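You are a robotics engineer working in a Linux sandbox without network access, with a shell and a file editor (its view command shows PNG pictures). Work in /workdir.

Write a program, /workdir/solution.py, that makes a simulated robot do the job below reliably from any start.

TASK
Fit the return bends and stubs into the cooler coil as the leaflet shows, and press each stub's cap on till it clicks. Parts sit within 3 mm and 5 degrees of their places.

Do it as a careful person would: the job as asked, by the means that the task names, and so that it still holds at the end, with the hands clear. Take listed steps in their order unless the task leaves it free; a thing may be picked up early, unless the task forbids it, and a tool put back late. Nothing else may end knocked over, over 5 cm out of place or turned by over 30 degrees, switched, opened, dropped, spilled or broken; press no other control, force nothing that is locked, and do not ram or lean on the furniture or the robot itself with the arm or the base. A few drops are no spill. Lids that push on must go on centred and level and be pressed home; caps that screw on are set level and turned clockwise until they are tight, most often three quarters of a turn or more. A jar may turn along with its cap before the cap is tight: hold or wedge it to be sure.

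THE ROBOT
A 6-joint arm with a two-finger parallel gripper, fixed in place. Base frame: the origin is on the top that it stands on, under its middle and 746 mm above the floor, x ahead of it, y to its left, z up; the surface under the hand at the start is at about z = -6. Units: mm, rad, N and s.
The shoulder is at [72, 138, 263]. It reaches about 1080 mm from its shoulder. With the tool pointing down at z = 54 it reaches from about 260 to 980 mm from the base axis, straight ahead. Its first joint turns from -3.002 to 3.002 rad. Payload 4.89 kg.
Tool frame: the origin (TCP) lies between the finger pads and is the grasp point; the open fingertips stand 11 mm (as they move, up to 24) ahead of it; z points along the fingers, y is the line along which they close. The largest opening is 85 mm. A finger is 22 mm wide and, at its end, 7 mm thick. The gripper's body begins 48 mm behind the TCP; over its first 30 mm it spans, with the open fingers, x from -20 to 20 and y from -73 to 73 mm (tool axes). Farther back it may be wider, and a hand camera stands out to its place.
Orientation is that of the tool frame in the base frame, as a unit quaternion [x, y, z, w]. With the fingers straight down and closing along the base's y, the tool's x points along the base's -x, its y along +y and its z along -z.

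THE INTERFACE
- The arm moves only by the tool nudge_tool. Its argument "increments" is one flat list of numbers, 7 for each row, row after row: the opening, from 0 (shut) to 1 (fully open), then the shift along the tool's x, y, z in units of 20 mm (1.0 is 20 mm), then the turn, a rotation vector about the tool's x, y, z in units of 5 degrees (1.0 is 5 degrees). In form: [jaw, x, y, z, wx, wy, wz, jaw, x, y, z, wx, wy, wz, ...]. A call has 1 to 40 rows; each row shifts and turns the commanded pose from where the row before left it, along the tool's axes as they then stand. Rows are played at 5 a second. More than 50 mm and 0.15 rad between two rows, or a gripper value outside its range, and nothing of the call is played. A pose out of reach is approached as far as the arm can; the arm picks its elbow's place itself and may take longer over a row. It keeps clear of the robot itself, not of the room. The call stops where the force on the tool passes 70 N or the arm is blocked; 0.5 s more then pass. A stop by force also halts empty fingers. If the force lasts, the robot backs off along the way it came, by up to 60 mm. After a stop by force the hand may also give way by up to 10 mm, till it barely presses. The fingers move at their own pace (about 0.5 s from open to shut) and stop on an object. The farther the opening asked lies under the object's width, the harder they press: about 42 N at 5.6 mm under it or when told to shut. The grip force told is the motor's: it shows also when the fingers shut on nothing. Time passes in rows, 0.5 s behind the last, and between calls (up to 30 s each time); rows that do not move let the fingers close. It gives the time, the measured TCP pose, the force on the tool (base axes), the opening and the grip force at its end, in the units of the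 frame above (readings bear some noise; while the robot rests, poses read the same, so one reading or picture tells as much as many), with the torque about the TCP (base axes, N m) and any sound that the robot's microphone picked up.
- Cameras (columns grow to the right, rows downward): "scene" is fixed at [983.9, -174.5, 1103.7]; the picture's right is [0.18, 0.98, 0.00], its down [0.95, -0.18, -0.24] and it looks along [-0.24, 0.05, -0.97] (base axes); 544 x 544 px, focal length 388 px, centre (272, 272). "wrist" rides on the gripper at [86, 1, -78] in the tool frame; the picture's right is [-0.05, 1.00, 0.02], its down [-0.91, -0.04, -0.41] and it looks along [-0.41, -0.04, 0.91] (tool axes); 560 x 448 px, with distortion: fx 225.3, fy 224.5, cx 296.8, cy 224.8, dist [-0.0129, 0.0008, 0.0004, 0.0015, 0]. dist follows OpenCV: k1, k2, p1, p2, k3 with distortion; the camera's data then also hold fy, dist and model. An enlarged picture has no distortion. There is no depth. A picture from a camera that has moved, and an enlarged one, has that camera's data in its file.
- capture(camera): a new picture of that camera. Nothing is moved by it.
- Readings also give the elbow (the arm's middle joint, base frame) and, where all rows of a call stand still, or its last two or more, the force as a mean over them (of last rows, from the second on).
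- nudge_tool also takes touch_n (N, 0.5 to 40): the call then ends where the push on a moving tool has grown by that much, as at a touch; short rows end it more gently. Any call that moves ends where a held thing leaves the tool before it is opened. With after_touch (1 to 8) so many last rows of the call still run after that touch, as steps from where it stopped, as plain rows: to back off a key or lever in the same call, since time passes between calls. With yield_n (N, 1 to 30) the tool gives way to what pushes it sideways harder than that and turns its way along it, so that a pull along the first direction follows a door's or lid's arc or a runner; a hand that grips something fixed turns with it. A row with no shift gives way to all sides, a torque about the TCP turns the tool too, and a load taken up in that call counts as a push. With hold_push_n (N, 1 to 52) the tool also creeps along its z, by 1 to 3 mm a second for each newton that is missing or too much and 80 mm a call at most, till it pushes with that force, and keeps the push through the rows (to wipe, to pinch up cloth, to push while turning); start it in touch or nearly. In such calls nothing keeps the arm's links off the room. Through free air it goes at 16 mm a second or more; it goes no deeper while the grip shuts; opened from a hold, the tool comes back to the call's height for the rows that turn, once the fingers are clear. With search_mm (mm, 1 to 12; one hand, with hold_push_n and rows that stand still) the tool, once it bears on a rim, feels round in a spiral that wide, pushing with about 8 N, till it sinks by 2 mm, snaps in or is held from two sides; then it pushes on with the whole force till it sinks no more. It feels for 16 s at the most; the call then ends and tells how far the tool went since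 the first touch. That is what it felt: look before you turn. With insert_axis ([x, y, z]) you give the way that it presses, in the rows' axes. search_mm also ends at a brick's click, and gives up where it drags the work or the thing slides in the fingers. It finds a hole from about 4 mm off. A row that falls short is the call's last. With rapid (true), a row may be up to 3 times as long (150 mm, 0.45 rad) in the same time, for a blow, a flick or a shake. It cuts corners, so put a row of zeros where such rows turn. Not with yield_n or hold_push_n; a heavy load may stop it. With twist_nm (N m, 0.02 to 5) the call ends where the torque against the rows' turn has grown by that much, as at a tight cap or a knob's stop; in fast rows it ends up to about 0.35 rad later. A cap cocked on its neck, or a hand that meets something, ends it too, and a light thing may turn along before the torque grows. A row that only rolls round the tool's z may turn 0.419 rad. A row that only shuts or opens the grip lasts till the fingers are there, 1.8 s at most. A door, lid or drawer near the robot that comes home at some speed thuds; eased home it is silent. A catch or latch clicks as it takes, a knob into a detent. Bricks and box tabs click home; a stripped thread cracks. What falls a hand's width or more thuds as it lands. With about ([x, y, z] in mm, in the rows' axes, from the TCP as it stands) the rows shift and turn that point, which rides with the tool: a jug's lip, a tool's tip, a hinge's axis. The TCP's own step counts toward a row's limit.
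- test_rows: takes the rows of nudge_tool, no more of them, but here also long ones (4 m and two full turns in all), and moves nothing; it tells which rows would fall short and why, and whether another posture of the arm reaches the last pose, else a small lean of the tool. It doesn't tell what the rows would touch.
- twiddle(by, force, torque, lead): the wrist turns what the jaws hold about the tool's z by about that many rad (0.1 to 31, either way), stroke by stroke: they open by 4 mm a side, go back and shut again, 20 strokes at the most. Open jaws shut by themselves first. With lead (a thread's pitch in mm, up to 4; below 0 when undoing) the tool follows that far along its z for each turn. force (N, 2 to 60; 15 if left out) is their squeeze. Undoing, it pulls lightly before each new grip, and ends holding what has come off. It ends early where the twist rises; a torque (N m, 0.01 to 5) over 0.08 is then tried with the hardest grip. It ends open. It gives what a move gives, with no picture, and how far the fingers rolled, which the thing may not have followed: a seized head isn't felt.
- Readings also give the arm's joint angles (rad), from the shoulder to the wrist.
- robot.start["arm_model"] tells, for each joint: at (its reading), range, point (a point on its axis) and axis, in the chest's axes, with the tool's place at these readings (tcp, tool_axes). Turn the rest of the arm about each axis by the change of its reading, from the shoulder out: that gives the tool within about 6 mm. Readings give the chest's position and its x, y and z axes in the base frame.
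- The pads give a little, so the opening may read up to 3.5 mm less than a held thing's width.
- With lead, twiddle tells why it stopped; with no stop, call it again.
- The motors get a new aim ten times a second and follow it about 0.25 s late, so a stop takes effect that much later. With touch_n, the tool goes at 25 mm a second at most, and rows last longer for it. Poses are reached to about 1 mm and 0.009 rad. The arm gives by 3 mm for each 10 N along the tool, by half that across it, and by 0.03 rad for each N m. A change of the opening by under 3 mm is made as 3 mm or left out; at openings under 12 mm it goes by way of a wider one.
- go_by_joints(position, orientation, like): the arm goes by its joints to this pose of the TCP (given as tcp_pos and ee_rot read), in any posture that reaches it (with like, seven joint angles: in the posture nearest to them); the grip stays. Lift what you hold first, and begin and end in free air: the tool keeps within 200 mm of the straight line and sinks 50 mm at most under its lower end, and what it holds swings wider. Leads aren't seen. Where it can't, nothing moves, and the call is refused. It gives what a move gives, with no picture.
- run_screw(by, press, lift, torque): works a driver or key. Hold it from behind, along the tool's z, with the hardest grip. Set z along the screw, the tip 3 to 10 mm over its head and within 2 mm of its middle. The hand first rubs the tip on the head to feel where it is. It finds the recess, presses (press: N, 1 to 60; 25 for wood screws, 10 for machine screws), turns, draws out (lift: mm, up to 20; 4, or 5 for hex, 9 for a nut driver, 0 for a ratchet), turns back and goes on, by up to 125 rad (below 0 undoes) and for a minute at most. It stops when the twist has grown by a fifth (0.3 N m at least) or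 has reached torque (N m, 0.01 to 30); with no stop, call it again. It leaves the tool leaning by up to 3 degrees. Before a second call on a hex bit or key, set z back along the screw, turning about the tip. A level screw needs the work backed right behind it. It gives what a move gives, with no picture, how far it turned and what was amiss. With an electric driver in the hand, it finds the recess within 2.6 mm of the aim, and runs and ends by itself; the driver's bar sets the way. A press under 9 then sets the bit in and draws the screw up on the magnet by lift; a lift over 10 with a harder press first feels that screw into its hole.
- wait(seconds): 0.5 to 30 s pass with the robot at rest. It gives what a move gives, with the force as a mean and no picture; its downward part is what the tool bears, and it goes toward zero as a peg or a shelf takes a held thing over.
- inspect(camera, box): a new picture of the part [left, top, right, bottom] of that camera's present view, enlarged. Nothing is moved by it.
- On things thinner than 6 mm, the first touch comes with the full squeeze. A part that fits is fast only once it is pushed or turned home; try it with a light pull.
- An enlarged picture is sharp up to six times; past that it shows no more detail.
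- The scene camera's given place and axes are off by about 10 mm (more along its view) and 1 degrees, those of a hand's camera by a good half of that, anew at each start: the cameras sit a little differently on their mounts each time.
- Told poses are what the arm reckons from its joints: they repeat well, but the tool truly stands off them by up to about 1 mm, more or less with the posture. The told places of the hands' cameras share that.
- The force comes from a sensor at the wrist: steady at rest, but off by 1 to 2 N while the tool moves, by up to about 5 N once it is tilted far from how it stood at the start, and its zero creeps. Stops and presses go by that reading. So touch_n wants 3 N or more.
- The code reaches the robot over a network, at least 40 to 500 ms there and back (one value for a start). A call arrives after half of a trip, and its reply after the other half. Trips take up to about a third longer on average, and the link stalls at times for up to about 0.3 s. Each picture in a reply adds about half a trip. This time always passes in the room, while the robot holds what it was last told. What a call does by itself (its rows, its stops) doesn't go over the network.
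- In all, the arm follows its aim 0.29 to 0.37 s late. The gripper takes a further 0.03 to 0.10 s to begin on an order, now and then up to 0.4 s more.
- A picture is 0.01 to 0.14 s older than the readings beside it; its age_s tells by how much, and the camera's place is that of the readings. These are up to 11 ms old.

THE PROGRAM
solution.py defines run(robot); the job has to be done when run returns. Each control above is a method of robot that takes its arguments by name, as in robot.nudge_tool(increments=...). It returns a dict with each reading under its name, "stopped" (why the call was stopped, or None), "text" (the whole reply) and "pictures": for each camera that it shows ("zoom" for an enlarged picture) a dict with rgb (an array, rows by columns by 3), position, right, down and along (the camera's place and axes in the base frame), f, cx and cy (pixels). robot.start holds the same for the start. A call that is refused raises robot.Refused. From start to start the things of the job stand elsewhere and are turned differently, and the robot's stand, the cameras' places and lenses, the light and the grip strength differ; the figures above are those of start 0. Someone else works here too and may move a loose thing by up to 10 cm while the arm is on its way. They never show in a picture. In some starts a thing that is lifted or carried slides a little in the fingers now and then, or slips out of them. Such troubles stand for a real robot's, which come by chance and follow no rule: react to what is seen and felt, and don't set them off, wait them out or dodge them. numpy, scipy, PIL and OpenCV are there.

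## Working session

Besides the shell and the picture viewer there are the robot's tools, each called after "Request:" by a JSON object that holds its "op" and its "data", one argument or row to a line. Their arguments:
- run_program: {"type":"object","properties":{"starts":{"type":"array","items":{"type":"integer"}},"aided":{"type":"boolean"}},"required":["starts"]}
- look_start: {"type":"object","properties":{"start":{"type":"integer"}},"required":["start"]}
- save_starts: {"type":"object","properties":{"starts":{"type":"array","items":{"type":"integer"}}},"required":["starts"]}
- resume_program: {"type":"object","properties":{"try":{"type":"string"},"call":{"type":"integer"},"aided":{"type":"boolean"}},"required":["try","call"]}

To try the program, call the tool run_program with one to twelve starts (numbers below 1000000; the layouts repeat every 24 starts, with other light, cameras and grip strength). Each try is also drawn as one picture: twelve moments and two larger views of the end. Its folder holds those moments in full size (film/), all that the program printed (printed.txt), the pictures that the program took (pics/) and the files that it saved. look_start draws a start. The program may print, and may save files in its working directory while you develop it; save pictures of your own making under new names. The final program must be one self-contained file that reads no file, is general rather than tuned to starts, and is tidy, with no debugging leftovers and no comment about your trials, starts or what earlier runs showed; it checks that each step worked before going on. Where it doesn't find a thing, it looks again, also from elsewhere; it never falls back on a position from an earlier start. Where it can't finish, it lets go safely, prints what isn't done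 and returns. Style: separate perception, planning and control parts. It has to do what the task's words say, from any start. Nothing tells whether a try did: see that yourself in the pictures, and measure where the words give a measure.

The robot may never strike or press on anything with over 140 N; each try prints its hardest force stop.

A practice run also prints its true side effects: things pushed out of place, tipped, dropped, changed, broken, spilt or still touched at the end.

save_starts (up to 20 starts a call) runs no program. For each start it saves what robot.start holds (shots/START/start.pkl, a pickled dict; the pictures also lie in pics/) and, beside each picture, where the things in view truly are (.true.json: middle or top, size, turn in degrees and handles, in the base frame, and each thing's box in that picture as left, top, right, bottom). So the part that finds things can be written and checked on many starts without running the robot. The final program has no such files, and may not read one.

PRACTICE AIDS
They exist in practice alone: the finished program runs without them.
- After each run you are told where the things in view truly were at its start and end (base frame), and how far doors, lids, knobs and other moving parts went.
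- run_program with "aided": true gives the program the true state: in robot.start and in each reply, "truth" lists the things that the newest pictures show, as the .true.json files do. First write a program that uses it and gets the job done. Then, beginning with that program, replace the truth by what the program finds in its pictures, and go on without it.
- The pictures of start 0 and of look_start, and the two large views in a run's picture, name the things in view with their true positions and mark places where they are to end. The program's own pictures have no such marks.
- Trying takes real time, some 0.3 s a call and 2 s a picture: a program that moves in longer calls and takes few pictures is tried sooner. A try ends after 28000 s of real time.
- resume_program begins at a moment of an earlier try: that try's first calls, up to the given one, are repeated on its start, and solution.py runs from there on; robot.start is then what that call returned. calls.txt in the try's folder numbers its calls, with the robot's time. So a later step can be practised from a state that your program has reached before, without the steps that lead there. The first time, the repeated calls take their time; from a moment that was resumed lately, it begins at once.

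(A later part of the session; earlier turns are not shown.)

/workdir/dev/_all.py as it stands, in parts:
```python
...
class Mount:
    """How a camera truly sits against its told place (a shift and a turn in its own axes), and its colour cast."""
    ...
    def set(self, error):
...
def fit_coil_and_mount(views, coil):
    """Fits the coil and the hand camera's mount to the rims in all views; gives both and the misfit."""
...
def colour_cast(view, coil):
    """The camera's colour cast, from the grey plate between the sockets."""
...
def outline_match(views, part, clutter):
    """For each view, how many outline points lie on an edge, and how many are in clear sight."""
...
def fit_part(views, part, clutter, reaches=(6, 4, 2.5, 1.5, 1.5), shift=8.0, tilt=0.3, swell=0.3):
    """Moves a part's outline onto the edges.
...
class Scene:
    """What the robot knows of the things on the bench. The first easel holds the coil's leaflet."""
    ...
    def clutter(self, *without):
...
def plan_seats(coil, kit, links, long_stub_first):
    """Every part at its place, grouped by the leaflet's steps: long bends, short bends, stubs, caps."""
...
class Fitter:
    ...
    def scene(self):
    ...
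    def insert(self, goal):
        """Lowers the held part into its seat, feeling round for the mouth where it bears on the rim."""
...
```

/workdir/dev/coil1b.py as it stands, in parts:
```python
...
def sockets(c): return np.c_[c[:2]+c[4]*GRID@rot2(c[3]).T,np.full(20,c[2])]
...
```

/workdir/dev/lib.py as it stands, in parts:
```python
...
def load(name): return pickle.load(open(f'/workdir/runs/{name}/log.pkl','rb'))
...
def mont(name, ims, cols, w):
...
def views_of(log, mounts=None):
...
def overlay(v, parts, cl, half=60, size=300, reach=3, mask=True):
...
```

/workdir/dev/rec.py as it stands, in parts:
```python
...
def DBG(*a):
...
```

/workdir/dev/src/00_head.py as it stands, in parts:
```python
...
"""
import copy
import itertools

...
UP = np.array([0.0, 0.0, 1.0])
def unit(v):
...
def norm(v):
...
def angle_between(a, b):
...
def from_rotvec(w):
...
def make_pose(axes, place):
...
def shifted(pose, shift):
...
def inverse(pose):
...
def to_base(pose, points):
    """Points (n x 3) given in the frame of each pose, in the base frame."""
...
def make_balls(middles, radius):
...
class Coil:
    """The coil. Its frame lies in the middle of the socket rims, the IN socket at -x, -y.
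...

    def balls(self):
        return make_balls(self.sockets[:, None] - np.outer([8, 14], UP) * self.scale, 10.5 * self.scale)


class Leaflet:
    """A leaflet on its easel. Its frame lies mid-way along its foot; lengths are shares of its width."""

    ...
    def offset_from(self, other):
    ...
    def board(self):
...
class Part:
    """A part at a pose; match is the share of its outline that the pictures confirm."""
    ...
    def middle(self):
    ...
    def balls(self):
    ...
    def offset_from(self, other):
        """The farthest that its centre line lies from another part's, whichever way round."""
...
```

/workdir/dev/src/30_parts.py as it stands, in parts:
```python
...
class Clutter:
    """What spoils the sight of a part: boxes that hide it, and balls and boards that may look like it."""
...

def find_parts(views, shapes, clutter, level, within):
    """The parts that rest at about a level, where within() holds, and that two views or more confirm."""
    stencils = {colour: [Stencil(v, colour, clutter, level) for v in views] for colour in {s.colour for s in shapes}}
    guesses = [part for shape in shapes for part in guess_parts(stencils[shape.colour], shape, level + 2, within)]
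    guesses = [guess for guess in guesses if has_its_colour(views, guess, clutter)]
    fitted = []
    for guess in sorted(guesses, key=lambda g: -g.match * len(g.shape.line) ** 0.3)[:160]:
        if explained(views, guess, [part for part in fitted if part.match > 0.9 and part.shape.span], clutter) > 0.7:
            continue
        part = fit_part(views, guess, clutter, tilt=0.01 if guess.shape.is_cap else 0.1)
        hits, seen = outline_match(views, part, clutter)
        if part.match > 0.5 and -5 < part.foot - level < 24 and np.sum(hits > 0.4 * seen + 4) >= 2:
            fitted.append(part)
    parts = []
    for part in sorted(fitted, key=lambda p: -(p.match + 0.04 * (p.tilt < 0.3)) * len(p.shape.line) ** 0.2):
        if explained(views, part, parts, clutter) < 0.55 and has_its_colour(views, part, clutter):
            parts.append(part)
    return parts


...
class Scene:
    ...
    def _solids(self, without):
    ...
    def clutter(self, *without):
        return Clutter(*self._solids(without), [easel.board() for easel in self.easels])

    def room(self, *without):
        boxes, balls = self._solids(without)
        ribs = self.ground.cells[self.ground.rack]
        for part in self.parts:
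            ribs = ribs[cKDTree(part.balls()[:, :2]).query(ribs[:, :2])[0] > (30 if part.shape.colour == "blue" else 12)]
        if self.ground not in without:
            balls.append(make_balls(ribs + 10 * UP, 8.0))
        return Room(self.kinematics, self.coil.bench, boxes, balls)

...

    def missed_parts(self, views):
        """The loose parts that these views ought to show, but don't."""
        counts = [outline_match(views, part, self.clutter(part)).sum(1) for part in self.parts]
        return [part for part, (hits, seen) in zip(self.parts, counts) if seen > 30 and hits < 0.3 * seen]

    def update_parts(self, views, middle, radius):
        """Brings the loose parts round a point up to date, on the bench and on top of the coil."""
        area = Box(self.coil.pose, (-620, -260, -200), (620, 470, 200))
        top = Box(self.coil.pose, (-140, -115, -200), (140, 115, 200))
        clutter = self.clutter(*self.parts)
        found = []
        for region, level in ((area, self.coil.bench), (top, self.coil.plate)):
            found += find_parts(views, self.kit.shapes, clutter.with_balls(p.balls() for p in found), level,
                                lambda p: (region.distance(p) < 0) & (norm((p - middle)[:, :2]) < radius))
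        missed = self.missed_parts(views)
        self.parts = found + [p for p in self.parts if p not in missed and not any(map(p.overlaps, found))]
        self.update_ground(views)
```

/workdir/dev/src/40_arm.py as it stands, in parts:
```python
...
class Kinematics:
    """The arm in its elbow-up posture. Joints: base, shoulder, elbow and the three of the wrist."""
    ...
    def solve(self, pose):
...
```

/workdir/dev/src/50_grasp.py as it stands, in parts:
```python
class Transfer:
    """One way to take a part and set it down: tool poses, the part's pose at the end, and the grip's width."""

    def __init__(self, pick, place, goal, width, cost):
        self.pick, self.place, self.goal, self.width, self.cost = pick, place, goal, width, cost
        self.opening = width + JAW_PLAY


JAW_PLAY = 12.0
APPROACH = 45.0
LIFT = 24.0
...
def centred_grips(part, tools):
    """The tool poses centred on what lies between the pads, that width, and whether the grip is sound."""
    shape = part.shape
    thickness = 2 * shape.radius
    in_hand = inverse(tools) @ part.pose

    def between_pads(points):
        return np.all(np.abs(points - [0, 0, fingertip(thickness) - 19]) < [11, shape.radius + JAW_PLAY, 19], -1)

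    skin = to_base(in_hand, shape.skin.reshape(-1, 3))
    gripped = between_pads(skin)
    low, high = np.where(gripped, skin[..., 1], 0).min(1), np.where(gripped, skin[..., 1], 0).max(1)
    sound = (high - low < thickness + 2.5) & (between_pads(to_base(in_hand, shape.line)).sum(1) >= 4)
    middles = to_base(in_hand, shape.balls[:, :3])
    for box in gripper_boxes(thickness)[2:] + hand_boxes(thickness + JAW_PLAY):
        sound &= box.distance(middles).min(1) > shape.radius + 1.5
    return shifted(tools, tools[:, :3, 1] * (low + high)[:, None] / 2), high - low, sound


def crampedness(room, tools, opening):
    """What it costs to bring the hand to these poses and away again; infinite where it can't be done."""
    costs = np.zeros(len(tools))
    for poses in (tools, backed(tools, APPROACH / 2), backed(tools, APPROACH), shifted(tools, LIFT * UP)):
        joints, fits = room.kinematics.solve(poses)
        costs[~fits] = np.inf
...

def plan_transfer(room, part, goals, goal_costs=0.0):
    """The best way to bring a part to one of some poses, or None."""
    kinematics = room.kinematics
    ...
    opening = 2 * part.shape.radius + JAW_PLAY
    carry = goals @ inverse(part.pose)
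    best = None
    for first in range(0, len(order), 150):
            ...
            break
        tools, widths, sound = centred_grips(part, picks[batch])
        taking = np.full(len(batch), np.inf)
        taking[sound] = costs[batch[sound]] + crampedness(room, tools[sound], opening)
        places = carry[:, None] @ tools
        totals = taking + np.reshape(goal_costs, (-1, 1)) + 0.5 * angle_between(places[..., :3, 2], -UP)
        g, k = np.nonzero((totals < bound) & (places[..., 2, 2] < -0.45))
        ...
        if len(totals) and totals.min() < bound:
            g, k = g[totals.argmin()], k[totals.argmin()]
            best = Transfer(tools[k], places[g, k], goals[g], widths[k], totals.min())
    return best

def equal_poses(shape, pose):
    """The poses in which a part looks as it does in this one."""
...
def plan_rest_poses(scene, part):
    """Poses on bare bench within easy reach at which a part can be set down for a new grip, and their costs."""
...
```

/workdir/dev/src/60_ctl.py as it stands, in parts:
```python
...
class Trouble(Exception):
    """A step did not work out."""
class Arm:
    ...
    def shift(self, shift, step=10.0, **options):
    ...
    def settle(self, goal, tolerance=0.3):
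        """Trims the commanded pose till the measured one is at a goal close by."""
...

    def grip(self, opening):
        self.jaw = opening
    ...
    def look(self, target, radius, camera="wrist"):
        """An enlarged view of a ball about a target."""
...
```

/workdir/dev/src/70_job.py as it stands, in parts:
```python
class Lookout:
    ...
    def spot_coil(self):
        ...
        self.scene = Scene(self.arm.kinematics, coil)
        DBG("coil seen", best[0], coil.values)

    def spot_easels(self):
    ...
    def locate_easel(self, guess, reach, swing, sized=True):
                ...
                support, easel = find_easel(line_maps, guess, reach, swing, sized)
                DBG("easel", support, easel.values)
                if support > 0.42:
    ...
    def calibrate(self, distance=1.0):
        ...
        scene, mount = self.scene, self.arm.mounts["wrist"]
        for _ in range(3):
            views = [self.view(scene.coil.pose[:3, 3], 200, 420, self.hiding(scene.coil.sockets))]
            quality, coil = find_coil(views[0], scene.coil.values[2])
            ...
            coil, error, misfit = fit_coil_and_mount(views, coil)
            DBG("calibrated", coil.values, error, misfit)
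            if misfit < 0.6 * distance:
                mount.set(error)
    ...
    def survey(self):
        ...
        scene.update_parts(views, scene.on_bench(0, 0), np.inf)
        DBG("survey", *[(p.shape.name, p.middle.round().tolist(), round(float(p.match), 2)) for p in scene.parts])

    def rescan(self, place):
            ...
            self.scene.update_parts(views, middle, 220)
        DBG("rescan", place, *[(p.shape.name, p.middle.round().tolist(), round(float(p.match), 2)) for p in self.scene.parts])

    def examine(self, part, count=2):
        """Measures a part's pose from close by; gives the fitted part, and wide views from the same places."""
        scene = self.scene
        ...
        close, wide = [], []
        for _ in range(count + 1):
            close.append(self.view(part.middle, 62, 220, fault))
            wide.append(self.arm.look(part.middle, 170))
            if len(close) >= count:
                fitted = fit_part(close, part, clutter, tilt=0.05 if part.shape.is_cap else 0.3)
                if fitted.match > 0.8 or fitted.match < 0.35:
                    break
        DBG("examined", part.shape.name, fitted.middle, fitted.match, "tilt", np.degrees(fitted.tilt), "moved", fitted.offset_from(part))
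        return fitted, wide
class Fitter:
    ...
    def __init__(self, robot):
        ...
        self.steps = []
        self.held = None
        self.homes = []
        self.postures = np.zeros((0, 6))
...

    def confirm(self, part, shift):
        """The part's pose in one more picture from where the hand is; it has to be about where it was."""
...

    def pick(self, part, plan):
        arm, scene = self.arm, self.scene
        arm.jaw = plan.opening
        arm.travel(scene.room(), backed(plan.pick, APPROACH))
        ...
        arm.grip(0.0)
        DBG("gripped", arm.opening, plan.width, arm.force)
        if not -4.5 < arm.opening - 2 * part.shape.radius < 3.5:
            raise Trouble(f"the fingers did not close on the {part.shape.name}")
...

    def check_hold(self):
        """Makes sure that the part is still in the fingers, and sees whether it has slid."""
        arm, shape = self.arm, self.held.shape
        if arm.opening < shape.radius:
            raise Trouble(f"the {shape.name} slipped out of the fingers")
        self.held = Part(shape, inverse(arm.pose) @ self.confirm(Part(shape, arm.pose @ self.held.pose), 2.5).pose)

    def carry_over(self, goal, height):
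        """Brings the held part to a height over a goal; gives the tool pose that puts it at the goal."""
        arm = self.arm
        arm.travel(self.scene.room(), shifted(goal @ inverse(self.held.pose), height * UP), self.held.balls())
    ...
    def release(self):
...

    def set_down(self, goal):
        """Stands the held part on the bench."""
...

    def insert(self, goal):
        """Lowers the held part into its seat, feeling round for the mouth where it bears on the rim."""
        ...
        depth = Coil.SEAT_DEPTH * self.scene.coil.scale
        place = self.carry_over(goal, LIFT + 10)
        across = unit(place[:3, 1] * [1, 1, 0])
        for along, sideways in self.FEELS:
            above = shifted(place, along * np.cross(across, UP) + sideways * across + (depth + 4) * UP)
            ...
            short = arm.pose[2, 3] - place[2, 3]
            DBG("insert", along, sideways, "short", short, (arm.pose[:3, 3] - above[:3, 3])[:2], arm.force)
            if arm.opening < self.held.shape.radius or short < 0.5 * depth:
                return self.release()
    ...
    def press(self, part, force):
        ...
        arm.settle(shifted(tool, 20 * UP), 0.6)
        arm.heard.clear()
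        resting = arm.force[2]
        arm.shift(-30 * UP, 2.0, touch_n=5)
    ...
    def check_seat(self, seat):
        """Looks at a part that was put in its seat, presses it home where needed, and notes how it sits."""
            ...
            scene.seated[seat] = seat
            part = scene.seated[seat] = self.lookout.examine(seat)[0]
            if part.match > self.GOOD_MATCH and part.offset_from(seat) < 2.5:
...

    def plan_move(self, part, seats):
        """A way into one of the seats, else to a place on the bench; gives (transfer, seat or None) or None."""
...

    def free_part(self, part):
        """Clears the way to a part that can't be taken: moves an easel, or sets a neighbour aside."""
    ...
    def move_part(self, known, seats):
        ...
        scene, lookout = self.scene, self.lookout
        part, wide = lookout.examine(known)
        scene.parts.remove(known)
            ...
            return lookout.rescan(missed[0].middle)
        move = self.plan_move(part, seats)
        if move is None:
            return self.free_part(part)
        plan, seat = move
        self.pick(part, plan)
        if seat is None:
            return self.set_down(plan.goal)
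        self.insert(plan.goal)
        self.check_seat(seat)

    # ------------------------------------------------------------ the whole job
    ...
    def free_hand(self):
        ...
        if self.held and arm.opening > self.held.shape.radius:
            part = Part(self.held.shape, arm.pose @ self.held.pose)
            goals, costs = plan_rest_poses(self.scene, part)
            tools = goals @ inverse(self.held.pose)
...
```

```bash
cd /workdir && cut -c1-210 runs/009_start0/printed.txt | sed -n 1,90p
```

```text
#2 coil seen 0.93 [623.65, -6.45, 89.0, 0.71, 51.49]
#23 calibrated [648.06, -12.41, 89.91, 0.7, 51.1] [-1.14, 7.14, -1.09, 0.88, -2.54, -1.21] 0.28
#32 easel 0.74 [502.82, 208.92, -6.95, 0.79, 431.47]
#41 easel 0.66 [87.04, 658.82, -7.47, 4.03, 431.47]
#62 calibrated [648.23, -12.27, 91.09, 0.7, 51.0] [-0.37, 7.67, -1.24, 0.91, -2.86, -1.42] 0.31
#116 survey ('long bend', [354.0, -48.0, 21.0], 0.98) ('long bend', [769.0, 357.0, 22.0], 0.96) ('long bend', [836.0, -24.0, 21.0], 0.95) ('short bend', [899.0, 357.0, 22.0], 0.96) ('short bend', [397.0, -382.0
#124 examined long bend [768.59, 356.41, 21.7] 0.98 tilt 0.14 moved 0.67
#124 plan long bend (np.float64(0.03), 0) None
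#127 confirm 0.93 106 [0.06, 0.45, 0.1]
#134 confirm 0.9 98 [-0.18, 0.37, 0.02]
#135 gripped 15.1 16.32 [0.47, 0.0, 0.05]
#137 confirm 0.91 65 [-0.17, 0.06, 0.43]
#140 confirm 0.84 53 [-0.34, -0.33, 0.09]
#147 insert 0 0 short -0.94 [0.88, 0.11] [0.8, 0.2, 0.6]
#157 examined long bend [700.72, -34.42, 106.75] 0.83 tilt 0.25 moved 0.72
#165 examined long bend [835.29, -24.94, 21.58] 0.97 tilt 0.1 moved 0.95
#165 plan long bend (np.float64(0.88), 15) None
#168 confirm 0.91 75 [0.13, 0.13, 0.16]
#170 confirm 0.84 80 [0.01, 0.43, 0.15]
#171 gripped 15.5 17.1 [0.6, 0.04, 0.26]
#173 confirm 0.74 48 [2.41, 2.0, 1.3]
#176 confirm 0.81 37 [0.39, -0.03, 0.34]
#183 insert 0 0 short 10.26 [-0.54, -0.39] [1.2, 0.2, 0.6]
#191 insert 2.2 0 short 10.66 [0.27, 0.44] [1.2, 0.3, 0.5]
#199 insert -2.2 0 short 10.06 [0.15, 0.28] [0.6, -0.1, 0.6]
#207 insert 0 2 short 10.36 [-0.05, 0.22] [0.7, 0.4, 0.9]
#215 insert 0 -2 short 10.26 [0.57, 0.4] [1.1, 0.1, 0.4]
#223 insert 4.4 0 short 10.76 [0.78, -1.03] [0.7, 0.1, 0.8]
#227 insert -4.4 0 short 9.56 [0.53, 0.55] [0.7, 0.3, 0.7]
#235 insert 2.2 2 short 10.76 [-0.44, 0.05] [0.9, 0.3, 0.5]
#243 insert -2.2 -2 short 8.96 [0.06, -0.53] [0.4, 0.2, 0.5]
#251 insert 2.2 -2 short 10.56 [0.18, 0.03] [1.0, 0.2, 0.7]
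#259 insert -2.2 2 short 9.66 [-0.16, -0.41] [0.9, 0.7, 0.5]
Looking again: the long bend does not go in.
#264 confirm 0.77 51 [-0.22, 0.28, 0.18]
#279 rescan [583.3, -24.5, 169.6] ('short bend', [633.0, -206.0, 23.0], 0.95) ('short bend', [490.0, 82.0, 22.0], 0.95) ('blue cap', [587.0, 150.0, 3.0], 0.95) ('short stub', [360.0, -18.0, 23.0], 0.66) ('short
#287 examined long bend [255.75, -366.11, 21.54] 0.97 tilt 0.07 moved 7.4
#287 plan long bend (np.float64(0.05), 0) None
#294 confirm 0.93 106 [0.11, 0.51, 0.12]
#301 confirm 0.9 96 [-0.06, 0.47, 0.07]
#302 gripped 15.1 16.32 [0.43, -0.17, 0.45]
#304 confirm 0.91 64 [-0.09, 0.04, 0.59]
#307 confirm 0.85 53 [-0.76, 0.04, -0.05]
#314 insert 0 0 short -1.36 [0.49, 0.53] [-0.2, -0.1, 1.0]
#324 examined long bend [556.33, -22.54, 106.45] 0.81 tilt 0.24 moved 0.96
#372 survey ('short bend', [489.0, 82.0, 21.0], 0.97) ('long bend', [353.0, -49.0, 21.0], 0.93) ('short bend', [633.0, -207.0, 22.0], 0.96) ('short bend', [899.0, 357.0, 21.0], 0.95) ('short bend', [511.0, -321
#380 examined long bend [353.5, -48.98, 21.86] 0.98 tilt 0.07 moved 0.52
#380 plan long bend (np.float64(0.49), 7) None
#383 confirm 0.89 75 [0.06, 0.08, 0.11]
#390 confirm 0.91 82 [0.15, -0.08, 0.18]
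#391 gripped 15.5 16.32 [0.41, 0.19, 1.09]
#393 confirm 0.89 46 [-1.06, 0.57, 0.09]
#396 confirm 0.86 45 [-0.66, -0.38, -0.07]
#403 insert 0 0 short -0.56 [0.08, -1.25] [0.4, -0.5, 0.7]
#413 examined long bend [628.67, -28.65, 106.19] 0.84 tilt 0.59 moved 1.08
#421 examined short bend [898.41, 356.87, 21.62] 0.98 tilt 0.05 moved 0.49
#421 plan short bend (np.float64(0.26), 7) None
#428 confirm 0.92 96 [-0.08, -0.11, 0.07]
#431 confirm 0.94 95 [-0.03, 0.16, 0.08]
#432 gripped 15.5 16.45 [0.44, -0.11, 0.32]
#434 confirm 0.9 55 [-0.12, -2.33, 0.82]
#437 confirm 0.85 44 [-0.41, 0.15, -0.01]
#444 insert 0 0 short -1.19 [0.86, 0.09] [0.1, -0.1, 1.0]
#454 examined short bend [570.92, -78.69, 106.5] 0.81 tilt 7.7 moved 4.73
Traceback (most recent call last):
  File "solution.py", line 2111, in run
    try: _run(r)
         ~~~~^^^
  File "solution.py", line 2090, in run
    Fitter(robot).run()
    ~~~~~~~~~~~~~~~~~^^
  File "solution.py", line 2079, in run
    stage()
    ~~~~~^^
  File "solution.py", line 2068, in fit_parts
    self.do_step(seats)
    ~~~~~~~~~~~~^^^^^^^
  File "solution.py", line 2057, in do_step
    self.move_part(part, [seat for seat in empty if seat.shape is part.shape])
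    ~~~~~~~~~~~~~~^^^^^^^^^^^^^^^^^^^^^^^^^^^^^^^^^^^^^^^^^^^^^^^^^^^^^^^^^^^^
  File "solution.py", line 2017, in move_part
    self.check_seat(seat)
    ~~~~~~~~~~~~~~~^^^^^^
  File "solution.py", line 1967, in check_seat
    self.press(part, 45)
    ~~~~~~~~~~^^^^^^^^^^
  File "solution.py", line 1945, in press
    if arm.clicked() or arm.force[2] - resting > force:
       ^^^^^^^^^^^
AttributeError: 'Arm' object has no attribute 'clicked'
```

```bash
cd /workdir && cat > dev/t1.py <<'E'
import sys; sys.path.insert(0,'/workdir/dev')
from lib import *
log=load('009_start0')
last={}
for i,(n,kw,o) in enumerate(log):
    for t in o.get('truth') or []:
        key=t['name']
        v=(tuple(np.round(t['centre'],1)),t.get('yaw'),t.get('tilt'))
        if 'bend' in key and last.get(key)!=v:
            print(i,key,*v)
        last[key]=v
E
python3 dev/t1.py | sed 's/np.float64//g' | head -120
```

```text
0 long return bend ((769.0), (356.0), (22.0)) 146.0 0
0 short return bend ((299.0), (-38.0), (22.0)) -105.0 0
0 short return bend ((489.0), (82.0), (22.0)) -120.0 0
0 short return bend ((396.0), (-382.0), (22.0)) -4.0 0
0 long return bend ((353.0), (-49.0), (22.0)) -95.0 0
0 short return bend ((899.0), (357.0), (22.0)) 95.0 0
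0 short return bend ((510.0), (-322.0), (22.0)) 49.0 0
0 short return bend ((633.0), (-207.0), (22.0)) 20.0 0
0 long return bend ((835.0), (-25.0), (22.0)) -122.0 0
1 long return bend ((769.0), (356.0), (22.0)) 146.0 0
1 short return bend ((299.0), (-38.0), (22.0)) -105.0 0
1 short return bend ((489.0), (82.0), (22.0)) -120.0 0
1 short return bend ((396.0), (-382.0), (22.0)) -4.0 0
1 long return bend ((353.0), (-49.0), (22.0)) -95.0 0
1 short return bend ((899.0), (357.0), (22.0)) 95.0 0
1 short return bend ((510.0), (-322.0), (22.0)) 49.0 0
1 short return bend ((633.0), (-207.0), (22.0)) 20.0 0
1 long return bend ((835.0), (-25.0), (22.0)) -122.0 0
2 long return bend ((769.0), (356.0), (22.0)) 146.0 0
2 short return bend ((299.0), (-38.0), (22.0)) -105.0 0
2 short return bend ((489.0), (82.0), (22.0)) -120.0 0
2 short return bend ((396.0), (-382.0), (22.0)) -4.0 0
2 long return bend ((353.0), (-49.0), (22.0)) -95.0 0
2 short return bend ((899.0), (357.0), (22.0)) 95.0 0
2 short return bend ((510.0), (-322.0), (22.0)) 49.0 0
2 short return bend ((633.0), (-207.0), (22.0)) 20.0 0
2 long return bend ((835.0), (-25.0), (22.0)) -122.0 0
3 long return bend ((769.0), (356.0), (22.0)) 146.0 0
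3 short return bend ((299.0), (-38.0), (22.0)) -105.0 0
3 short return bend ((489.0), (82.0), (22.0)) -120.0 0
3 short return bend ((396.0), (-382.0), (22.0)) -4.0 0
3 long return bend ((353.0), (-49.0), (22.0)) -95.0 0
3 short return bend ((899.0), (357.0), (22.0)) 95.0 0
3 short return bend ((510.0), (-322.0), (22.0)) 49.0 0
3 short return bend ((633.0), (-207.0), (22.0)) 20.0 0
3 long return bend ((835.0), (-25.0), (22.0)) -122.0 0
4 long return bend ((769.0), (356.0), (22.0)) 146.0 0
4 short return bend ((299.0), (-38.0), (22.0)) -105.0 0
4 short return bend ((489.0), (82.0), (22.0)) -120.0 0
4 short return bend ((396.0), (-382.0), (22.0)) -4.0 0
4 long return bend ((353.0), (-49.0), (22.0)) -95.0 0
4 short return bend ((899.0), (357.0), (22.0)) 95.0 0
4 short return bend ((510.0), (-322.0), (22.0)) 49.0 0
4 short return bend ((633.0), (-207.0), (22.0)) 20.0 0
4 long return bend ((835.0), (-25.0), (22.0)) -122.0 0
5 long return bend ((769.0), (356.0), (22.0)) 146.0 0
5 short return bend ((299.0), (-38.0), (22.0)) -105.0 0
5 short return bend ((489.0), (82.0), (22.0)) -120.0 0
5 short return bend ((396.0), (-382.0), (22.0)) -4.0 0
5 long return bend ((353.0), (-49.0), (22.0)) -95.0 0
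5 short return bend ((899.0), (357.0), (22.0)) 95.0 0
5 short return bend ((510.0), (-322.0), (22.0)) 49.0 0
5 short return bend ((633.0), (-207.0), (22.0)) 20.0 0
5 long return bend ((835.0), (-25.0), (22.0)) -122.0 0
6 long return bend ((769.0), (356.0), (22.0)) 146.0 0
6 short return bend ((299.0), (-38.0), (22.0)) -105.0 0
6 short return bend ((489.0), (82.0), (22.0)) -120.0 0
6 short return bend ((396.0), (-382.0), (22.0)) -4.0 0
6 long return bend ((353.0), (-49.0), (22.0)) -95.0 0
6 short return bend ((899.0), (357.0), (22.0)) 95.0 0
6 short return bend ((510.0), (-322.0), (22.0)) 49.0 0
6 short return bend ((633.0), (-207.0), (22.0)) 20.0 0
6 long return bend ((835.0), (-25.0), (22.0)) -122.0 0
7 long return bend ((769.0), (356.0), (22.0)) 146.0 0
7 short return bend ((299.0), (-38.0), (22.0)) -105.0 0
7 short return bend ((489.0), (82.0), (22.0)) -120.0 0
7 short return bend ((396.0), (-382.0), (22.0)) -4.0 0
7 long return bend ((353.0), (-49.0), (22.0)) -95.0 0
7 short return bend ((899.0), (357.0), (22.0)) 95.0 0
7 short return bend ((510.0), (-322.0), (22.0)) 49.0 0
7 short return bend ((633.0), (-207.0), (22.0)) 20.0 0
7 long return bend ((835.0), (-25.0), (22.0)) -122.0 0
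8 long return bend ((769.0), (356.0), (22.0)) 146.0 0
8 short return bend ((299.0), (-38.0), (22.0)) -105.0 0
8 short return bend ((489.0), (82.0), (22.0)) -120.0 0
8 short return bend ((396.0), (-382.0), (22.0)) -4.0 0
8 long return bend ((353.0), (-49.0), (22.0)) -95.0 0
8 short return bend ((899.0), (357.0), (22.0)) 95.0 0
8 short return bend ((510.0), (-322.0), (22.0)) 49.0 0
8 short return bend ((633.0), (-207.0), (22.0)) 20.0 0
8 long return bend ((835.0), (-25.0), (22.0)) -122.0 0
9 long return bend ((769.0), (356.0), (22.0)) 146.0 0
9 short return bend ((299.0), (-38.0), (22.0)) -105.0 0
9 short return bend ((489.0), (82.0), (22.0)) -120.0 0
9 short return bend ((396.0), (-382.0), (22.0)) -4.0 0
9 long return bend ((353.0), (-49.0), (22.0)) -95.0 0
9 short return bend ((899.0), (357.0), (22.0)) 95.0 0
9 short return bend ((510.0), (-322.0), (22.0)) 49.0 0
9 short return bend ((633.0), (-207.0), (22.0)) 20.0 0
9 long return bend ((835.0), (-25.0), (22.0)) -122.0 0
10 long return bend ((769.0), (356.0), (22.0)) 146.0 0
10 short return bend ((299.0), (-38.0), (22.0)) -105.0 0
10 short return bend ((489.0), (82.0), (22.0)) -120.0 0
10 short return bend ((396.0), (-382.0), (22.0)) -4.0 0
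10 long return bend ((353.0), (-49.0), (22.0)) -95.0 0
10 short return bend ((899.0), (357.0), (22.0)) 95.0 0
10 short return bend ((510.0), (-322.0), (22.0)) 49.0 0
10 short return bend ((633.0), (-207.0), (22.0)) 20.0 0
10 long return bend ((835.0), (-25.0), (22.0)) -122.0 0
11 long return bend ((769.0), (356.0), (22.0)) 146.0 0
11 short return bend ((299.0), (-38.0), (22.0)) -105.0 0
11 short return bend ((489.0), (82.0), (22.0)) -120.0 0
11 short return bend ((396.0), (-382.0), (22.0)) -4.0 0
11 long return bend ((353.0), (-49.0), (22.0)) -95.0 0
11 short return bend ((899.0), (357.0), (22.0)) 95.0 0
11 short return bend ((510.0), (-322.0), (22.0)) 49.0 0
11 short return bend ((633.0), (-207.0), (22.0)) 20.0 0
11 long return bend ((835.0), (-25.0), (22.0)) -122.0 0
12 long return bend ((769.0), (356.0), (22.0)) 146.0 0
12 short return bend ((299.0), (-38.0), (22.0)) -105.0 0
12 short return bend ((489.0), (82.0), (22.0)) -120.0 0
12 short return bend ((396.0), (-382.0), (22.0)) -4.0 0
12 long return bend ((353.0), (-49.0), (22.0)) -95.0 0
12 short return bend ((899.0), (357.0), (22.0)) 95.0 0
12 short return bend ((510.0), (-322.0), (22.0)) 49.0 0
12 short return bend ((633.0), (-207.0), (22.0)) 20.0 0
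12 long return bend ((835.0), (-25.0), (22.0)) -122.0 0
13 long return bend ((769.0), (356.0), (22.0)) 146.0 0
13 short return bend ((299.0), (-38.0), (22.0)) -105.0 0
13 short return bend ((489.0), (82.0), (22.0)) -120.0 0Traceback (most recent call last):
  File "/workdir/dev/t1.py", line 10, in <module>
    print(i,key,*v)
    ~~~~~^^^^^^^^^^
BrokenPipeError: [Errno 32] Broken pipe
```

```bash
cd /workdir && cat >> dev/lib.py <<'E'
def truth_near(o, pos, r=60):
    return [(t['name'],[int(x) for x in t['centre']],t.get('yaw'),t.get('tilt')) for t in (o.get('truth') or []) if norm(np.array(t['centre'])-pos)<r]
E
cat > dev/t1.py <<'E'
import sys; sys.path.insert(0,'/workdir/dev')
from lib import *
log=load('009_start0')
m={'wrist':Mount([-0.37,7.67,-1.24,0.91,-2.86,-1.42]),'scene':Mount()}
V=views_of(log,m)
for i in (168,170,173,176,264,431,434,437): print(i, V[i].tool[:3,3], truth_near(log[i][2],V[i].tool[:3,3],45))
for i in V:
    if i>440: print(i, truth_near(log[i][2],np.array([570,-78,107]),20))
mont('a',[V[i].rgb for i in (170,173,176,431,434,437)]+[V[i].rgb for i in V if i>440][:3],3,400)
print(log[173][2]['truth'][0])
E
python3 dev/t1.py
```

```text
168 [862.7  -0.3  88.1] []
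170 [850.7  -3.6  45.5] [('long return bend', [835, -25, 22], -122.0, 0)]
173 [851.2  -3.7  69.4] [('long return bend', [833, -23, 47], -126.0, 8)]
176 [584.8 -26.8 165.7] [('long return bend', [559, -22, 143], 175.0, 7)]
264 [ 283.  -374.8   71.7] [('long return bend', [257, -372, 49], -180.0, 8)]
431 [897.3 355.9  50.3] [('short return bend', [899, 357, 22], 95.0, 0)]
434 [897.1 355.1  74.2] [('short return bend', [899, 356, 46], 95.0, 4)]
437 [568.8 -76.3 169.4] [('short return bend', [569, -77, 142], -51.0, 0)]
449 [('short return bend', [570, -78, 107], -50.0, 0)]
450 [('short return bend', [570, -78, 107], -50.0, 0)]
453 [('short return bend', [570, -78, 107], -50.0, 0)]
454 [('short return bend', [570, -78, 107], -50.0, 0)]
{'name': 'long return bend', 'centre': [700.0, -35.0, 107.0], 'size': [89.0, 16.0, 56.0], 'yaw': 175.0, 'tilt': 0, 'foot_top_z': [79.0, 135.0]}
```

View /workdir/v/a.png

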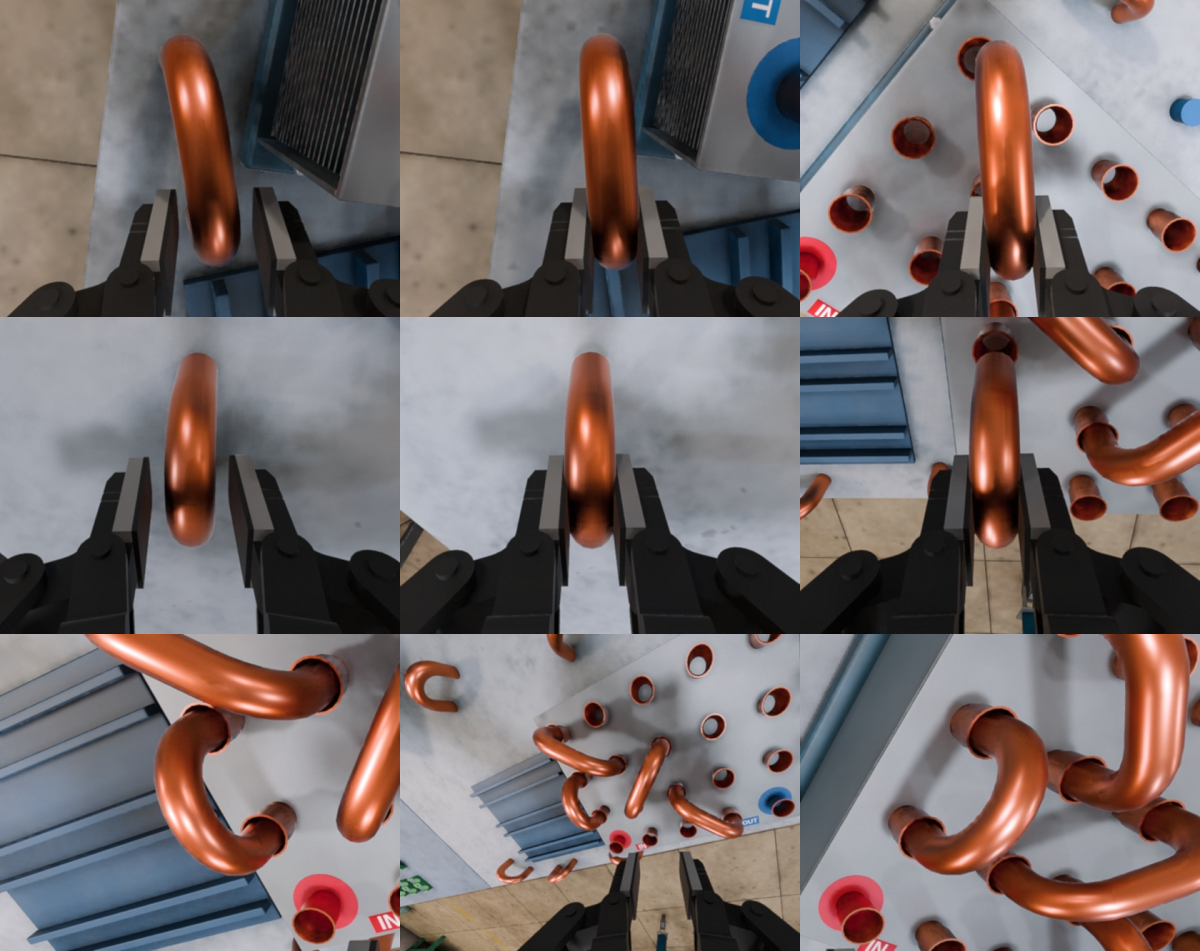

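```bash
cd /workdir && python3 - <<'E'
import glob,json,collections
c=collections.Counter()
for f in glob.glob('shots/*/pics/*scene.true.json')+glob.glob('shots/*/*scene.true.json'):
    T=json.load(open(f))
    T=T if isinstance(T,list) else T.get('things',T)
    for t in T: c[(t['name'],t.get('tilt'))]+=1
for k in sorted(c,key=str): print(k,c[k])
E
cat > dev/t1.py <<'E'
import sys; sys.path.insert(0,'/workdir/dev')
from lib import *
log=load('009_start0')
m={'wrist':Mount([-0.37,7.67,-1.24,0.91,-2.86,-1.42]),'scene':Mount()}
V=views_of(log,m)
kin=Kinematics(log[0][2])
views=[V[i] for i in V if 41<i<=62]
coil,e,mis=fit_coil_and_mount(views,Coil(648.23,-12.27,91.09,0.70,51.0)); m['wrist'].set(e); m['wrist'].cast=colour_cast(views[0],coil)
sc=Scene(kin,coil)
steps=plan_seats(coil,sc.kit,((1,2),(3,7),(5,10),(6,12),(8,13),(9,14),(11,15),(16,17),(18,19)),False)
for s in steps[0]: sc.seated[s]=s
seat=min(steps[1],key=lambda s:norm(s.middle-[570,-78,107])); sc.seated[seat]=seat
cl=sc.clutter(seat)
print(seat.middle, outline_match([V[449],V[453]],seat,cl))
for tilt in (0.3,0.05,0.02):
  for reaches in ((6,4,2.5,1.5,1.5),(3,2,1.5)):
    f=fit_part([V[449],V[453]],seat,cl,reaches,tilt=tilt); print(tilt,reaches,f.middle,f.match,np.degrees(f.tilt),f.offset_from(seat))
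f=fit_part([V[449],V[453]],seat,cl)
mont('a',sum([overlay(V[i],[p],cl,55,450,mask=False) for p in (seat,f) for i in (449,453)],[]),2,450)
E
python3 dev/t1.py
```

```text
('bend rack', 0) 18
('blue stub cap', 0) 41
('coil leaflet', 0) 28
('die set leaflet', 0) 10
('long copper stub', 0) 44
('long return bend', 0) 127
('long return bend', 4) 5
('red stub cap', 0) 42
('short copper stub', 0) 44
('short return bend', 0) 251
('short return bend', 5) 2
('short return bend', 6) 9
('short return bend', 9) 2
[570.33 -78.12 106.89] [[69 58]
 [78 69]]
0.3 (6, 4, 2.5, 1.5, 1.5) [570.91 -78.7  106.51] 0.8131868131868132 7.6949544740639695 4.727760927873955
0.3 (3, 2, 1.5) [571.   -78.78 106.45] 0.8087431693989071 8.661314281369346 5.3133469701084195
0.05 (6, 4, 2.5, 1.5, 1.5) [570.37 -78.02 106.53] 0.875 2.095813518124312 1.6357428643370082
0.05 (3, 2, 1.5) [570.37 -78.13 106.55] 0.84 0.8776759797920256 0.8429757632380067
0.02 (6, 4, 2.5, 1.5, 1.5) [570.31 -78.24 106.55] 0.8344370860927153 0.22397087292195147 0.42146837278050114
0.02 (3, 2, 1.5) [570.31 -78.24 106.55] 0.8344370860927153 0.22311128153438256 0.41662276536599724
```

View /workdir/v/a.png

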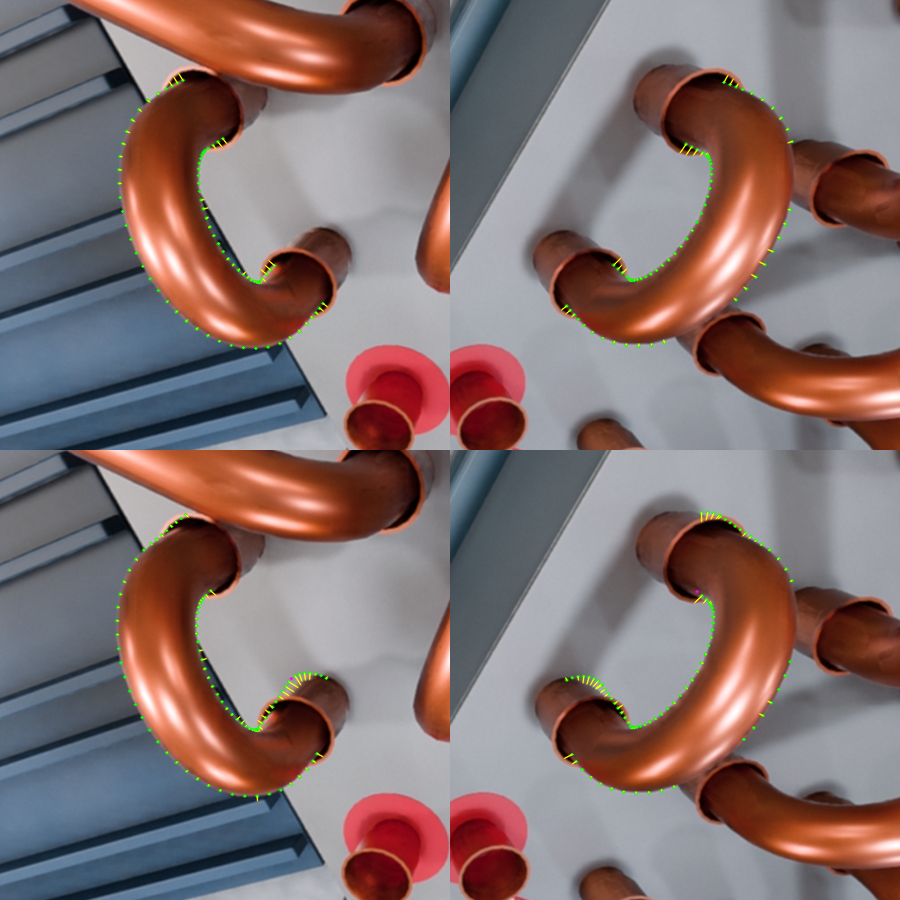

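```bash
cd /workdir && cat > dev/ed.py <<'E'
def sub(f, a, b):
    p='/workdir/dev/src/'+f; s=open(p).read()
    assert s.count(a)==1, (f, s.count(a), a[:80])
    open(p,'w').write(s.replace(a,b))
def between(f, a, z, b):
    """replace from the start of a up to (not including) z"""
    p='/workdir/dev/src/'+f; s=open(p).read()
    assert s.count(a)==1, (f, s.count(a), a[:80])
    i=s.index(a); j=s.index(z,i+1) if z else len(s)
    open(p,'w').write(s[:i]+b+s[j:])
E
cat > dev/e1.py <<'E'
from ed import *
sub('00_head.py','''    def balls(self):
        return make_balls(self.sockets[:, None] - np.outer([8, 14], UP) * self.scale, 10.5 * self.scale)
''','''    def balls(self):
        return make_balls(self.sockets[:, None] - np.outer([8, 14], UP) * self.scale, 10.5 * self.scale)

    def rim_balls(self):
        return make_balls(self.sockets - 2 * UP, 11.3 * self.scale)
''')
sub('30_parts.py','''        return Clutter(*self._solids(without), [easel.board() for easel in self.easels])
''','''        boxes, balls = self._solids(without)
        return Clutter(boxes, [*balls, self.coil.rim_balls()], [easel.board() for easel in self.easels])
''')
between('30_parts.py','    def missed_parts','    def update_parts','''    def shown_share(self, views, part):
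        """How much of a part's outline the views confirm; all of it if they don't tell."""
        hits, seen = outline_match(views, part, self.clutter(part)).sum(1)
        return hits / seen if seen > 30 else 1.0

    def missed_parts(self, views):
        """The loose parts that these views ought to show, but don't."""
        return [part for part in self.parts if self.shown_share(views, part) < 0.3]

''')
sub('30_parts.py','''        missed = self.missed_parts(views)
        self.parts = found + [p for p in self.parts if p not in missed and not any(map(p.overlaps, found))]
''','''        kept = [Part(p.shape, p.pose, min(p.match, self.shown_share(views, p) + 0.15)) for p in self.parts]
        self.parts = []
        for part in sorted(found + kept, key=weight, reverse=True):
            if part.match > 0.45 and not any(map(part.overlaps, self.parts)):
                self.parts.append(part)
''')
sub('30_parts.py','''    for part in sorted(fitted, key=lambda p: -(p.match + 0.04 * (p.tilt < 0.3)) * len(p.shape.line) ** 0.2):
''','''    for part in sorted(fitted, key=weight, reverse=True):
''')
sub('30_parts.py','''def find_parts(views,''','''def weight(part):
    """How much speaks for a part against others in the same place."""
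    return (part.match + 0.04 * (part.tilt < 0.3)) * len(part.shape.line) ** 0.2


def find_parts(views,''')
sub('50_grasp.py','''def crampedness(''','''def squared_up(shape, in_hand, share=1.0):
    """Poses in the tool frame after the pads have turned a bend flat against them, or a share of that way."""
    if not shape.span:
        return in_hand
    line = to_base(in_hand, shape.line)
    weights = np.exp(-(norm(line - [0, 0, 5]) / 12) ** 2)[..., None]
    pivots = (weights * line).sum(-2) / weights.sum(-2)
    normals = in_hand[..., :3, 1] * np.where(in_hand[..., 1:2, 1] < 0, -1, 1)
    angles = share * angle_between(normals, [0, 1, 0])
    turns = make_pose(from_rotvec(unit(np.cross(normals, [0, 1, 0])) * angles[..., None]), pivots * [1, 0, 1])
    return turns @ shifted(in_hand, -pivots)


def crampedness(''')
sub('50_grasp.py','''    carry = goals @ inverse(part.pose)
''','')
sub('50_grasp.py','''        places = carry[:, None] @ tools
''','''        in_hand = inverse(tools) @ part.pose
        places = goals[:, None] @ inverse(squared_up(part.shape, in_hand, np.abs(in_hand[:, 1, 1]) > 0.8))
''')
sub('50_grasp.py','''def equal_poses(''','''def plan_placing(room, held, goals, goal_costs=0.0):
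    """The best of some poses to bring a held part to, or None."""
    tools = goals @ inverse(held.pose)
    costs = goal_costs + 0.5 * angle_between(tools[:, :3, 2], -UP) + 0.03 * np.abs(room.kinematics.solve(tools)[0][:, 5])
    costs += crampedness(room, tools, 2 * held.shape.radius + JAW_PLAY)
    return goals[costs.argmin()] if np.isfinite(costs).any() else None


def equal_poses(''')
sub('60_ctl.py','''    def grip(self, opening):''','''    def clicked(self):
        return any("snap" in sound or "click" in sound for sound in self.heard)

    def grip(self, opening):''')
between('70_job.py','    def confirm(','    def pick(','''    def confirm(self, part, shift, poses=()):
        """The part's pose in one more picture from where the hand is; it has to be near its own or one of some others."""
        view = self.arm.look(part.middle, 30 + part.shape.height / 2)
        clutter = self.scene.clutter(part)
        count = outline_match([view], part, clutter)[1, 0]
        if count < 12:
            DBG("confirm: unseen")
            return part
        fits = [fit_part([view], Part(part.shape, pose), clutter, (3 * shift, 2 * shift, 1.5, 1.5), shift, 0.012 * shift)
                for pose in (*poses, part.pose)]
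        seen = next(fit for fit in fits if fit.match > max(other.match for other in fits) - 0.05)
        if seen.offset_from(part) > 1.5 or seen.match < 0.7: DBG("confirm", np.array([f.match for f in fits]), count, (inverse(self.arm.pose) @ seen.pose - inverse(self.arm.pose) @ part.pose)[:3, 3])
        if seen.match < 0.5 * count / (count + 6):
            raise Trouble(f"the {part.shape.name} is not where it was")
        return seen

''')
sub('70_job.py','''        DBG("gripped", arm.opening, plan.width, arm.force)
''','')
between('70_job.py','    def check_hold(','    def carry_over(','''    def check_hold(self):
        """Makes sure that the part is still in the fingers, and sees whether it has turned or slid."""
        arm, shape = self.arm, self.held.shape
        if arm.opening < shape.radius:
            raise Trouble(f"the {shape.name} slipped out of the fingers")
        askew = shape.span and abs(self.held.pose[1, 1]) < np.cos(0.02)
        turned = [arm.pose @ squared_up(shape, self.held.pose, share) for share in (1, 0.75, 0.5, 0.25) if askew]
        self.held = Part(shape, inverse(arm.pose) @ self.confirm(Part(shape, arm.pose @ self.held.pose), 2.5, turned).pose)

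''')
sub('70_job.py','''        place = self.carry_over(goal, LIFT + 10)
''','''        place = self.carry_over(goal, LIFT + 10)
        arm.heard.clear()
''')
sub('70_job.py','''        arm.heard.clear()
        resting''','''        resting''')
sub('70_job.py','''            DBG("insert", along, sideways, "short", short, (arm.pose[:3, 3] - above[:3, 3])[:2], arm.force)
''','''            if along or sideways or not -2 < short < 1: DBG("insert", along, sideways, "short", short)
''')
sub('70_job.py','''    def examine(self, part, count=2):
        """Measures a part's pose from close by; gives the fitted part, and wide views from the same places."""''','''    def examine(self, part, tilt):
        """Measures a part's pose from close by; gives the fitted part, and wide views from the same places."""''')
sub('70_job.py','for _ in range(count + 1):\n            close','for _ in range(3):\n            close')
sub('70_job.py','''            if len(close) >= count:
                fitted = fit_part(close, part, clutter, tilt=0.05 if part.shape.is_cap else 0.3)''','''            if len(close) >= 2:
                fitted = fit_part(close, part, clutter, tilt=tilt)''')
sub('70_job.py','''        DBG("examined", part.shape.name,''','''        if fitted.match < 0.8 or fitted.offset_from(part) > 2: DBG("examined", part.shape.name,''')
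sub('70_job.py','self.lookout.examine(seat)[0]','self.lookout.examine(seat, 0.03)[0]')
sub('70_job.py','lookout.examine(known)','lookout.examine(known, 0.05 if known.shape.is_cap else 0.3)')
between('70_job.py','    def plan_move(','    def free_part(','''    def plan_move(self, part, goals):
        """A way to one of the goals, else to a place on the bench; gives the transfer and whether it is direct, or None."""
        scene = self.scene
        for room in (scene.room(part), scene.room(part, scene.ground)):
            direct = plan_transfer(room, part, goals) if len(goals) else None
            staged = None if direct and direct.cost < 1.3 else plan_transfer(room, part, *plan_rest_poses(scene, part))
            DBG("plan", part.shape.name, part.middle.astype(int), *[p and "%.1f/%d" % (p.cost, np.degrees(angle_between(p.pick[:3, 2], -UP))) for p in (direct, staged)])
            if direct and not (staged and staged.cost < direct.cost + 0.3):
                return direct, True
            if staged:
                return staged, False
        return None

''')
sub('70_job.py','''        move = self.plan_move(part, seats)
        if move is None:
            return self.free_part(part)
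        plan, seat = move
        self.pick(part, plan)
        if seat is None:
            return self.set_down(plan.goal)
        self.insert(plan.goal)
        self.check_seat(seat)
''','''        goals = np.reshape([equal_poses(part.shape, seat.pose) for seat in seats], (-1, 4, 4))
        move = self.plan_move(part, goals)
        if move is None:
            return self.free_part(part)
        plan, direct = move
        self.pick(part, plan)
        goal = plan_placing(scene.room(), self.held, goals) if direct else None
        if goal is None:
            return self.set_down()
        self.insert(goal)
        self.check_seat(min(seats, key=Part(part.shape, goal).offset_from))
''')
between('70_job.py','    def set_down(','    def insert(','''    def set_down(self):
        """Stands the held part on a bare place of the bench, else lowers it where it is."""
        arm, scene, shape = self.arm, self.scene, self.held.shape
        goal = plan_placing(scene.room(), self.held, *plan_rest_poses(scene, Part(shape, arm.pose @ self.held.pose)))
        if goal is None:
            arm.shift(-(arm.pose[2, 3] - scene.coil.bench) * UP, 3.0, touch_n=4)
        else:
            place = self.carry_over(goal, LIFT)
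            arm.line(shifted(place, 6 * UP), 8.0)
            arm.settle(shifted(place, 6 * UP), 0.8)
            arm.shift(-10 * UP, 0.8, touch_n=3)
        scene.parts.append(Part(shape, arm.pose @ self.held.pose))
        DBG("set down", goal is not None, scene.parts[-1].middle)
        self.release()

''')
between('70_job.py','''            part = Part(self.held.shape, arm.pose @ self.held.pose)
            goals, costs''','''        self.held = None
        arm.grip(min(''','''            return self.set_down()
''')
between('50_grasp.py','class Transfer:','JAW_PLAY = 12','''Transfer = collections.namedtuple("Transfer", "pick cost")

''')
sub('00_head.py','import copy\n','import collections\nimport copy\n')
sub('50_grasp.py','''            g, k = g[totals.argmin()], k[totals.argmin()]
            best = Transfer(tools[k], places[g, k], goals[g], widths[k], totals.min())''','''            best = Transfer(tools[k[totals.argmin()]], totals.min())''')
sub('50_grasp.py','tools, widths, sound = centred_grips','tools, sound = centred_grips')
sub('50_grasp.py','''between the pads, that width, and whether''','''between the pads, and whether''')
sub('50_grasp.py','/ 2), high - low, sound','/ 2), sound')
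sub('50_grasp.py','"""The best way to bring a part to one of some poses, or None."""','"""The best grasp for bringing a part to one of some poses, or None."""')
sub('70_job.py','arm.jaw = plan.opening','arm.jaw = 2 * part.shape.radius + JAW_PLAY')
sub('70_job.py','''DBG("survey", *[(p.shape.name, p.middle.round().tolist(), round(float(p.match), 2)) for p in scene.parts])''','''DBG("survey", DBG_parts(scene))''')
sub('70_job.py','''DBG("rescan", place, *[(p.shape.name, p.middle.round().tolist(), round(float(p.match), 2)) for p in self.scene.parts])''','''DBG("rescan", place.astype(int), DBG_parts(self.scene))''')
sub('70_job.py','''        DBG("coil seen", best[0], coil.values)
''','')
sub('70_job.py','''            DBG("calibrated", coil.values, error, misfit)
''','''            if distance == 1 or misfit > 0.6: DBG("calibrated", coil.values, error, misfit)
''')
sub('70_job.py','''DBG("easel", support, easel.values)''','''DBG("easel", support, easel.values[[0, 1, 3]])''')
E
cd dev && python3 e1.py && cat >> rec.py <<'E'
def DBG_parts(scene):
    n = [sum(p.shape is s for p in (*scene.parts, *scene.seated)) for s in scene.kit.shapes]
    return str(n) + ' '.join('%s%s m%.2f t%d' % (p.shape.name, p.middle.astype(int), p.match, np.degrees(p.tilt)) for p in scene.parts if p.match < 0.8 or p.tilt > 0.3)
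E
cd .. && ./build.sh
```

```text
(no output)
```

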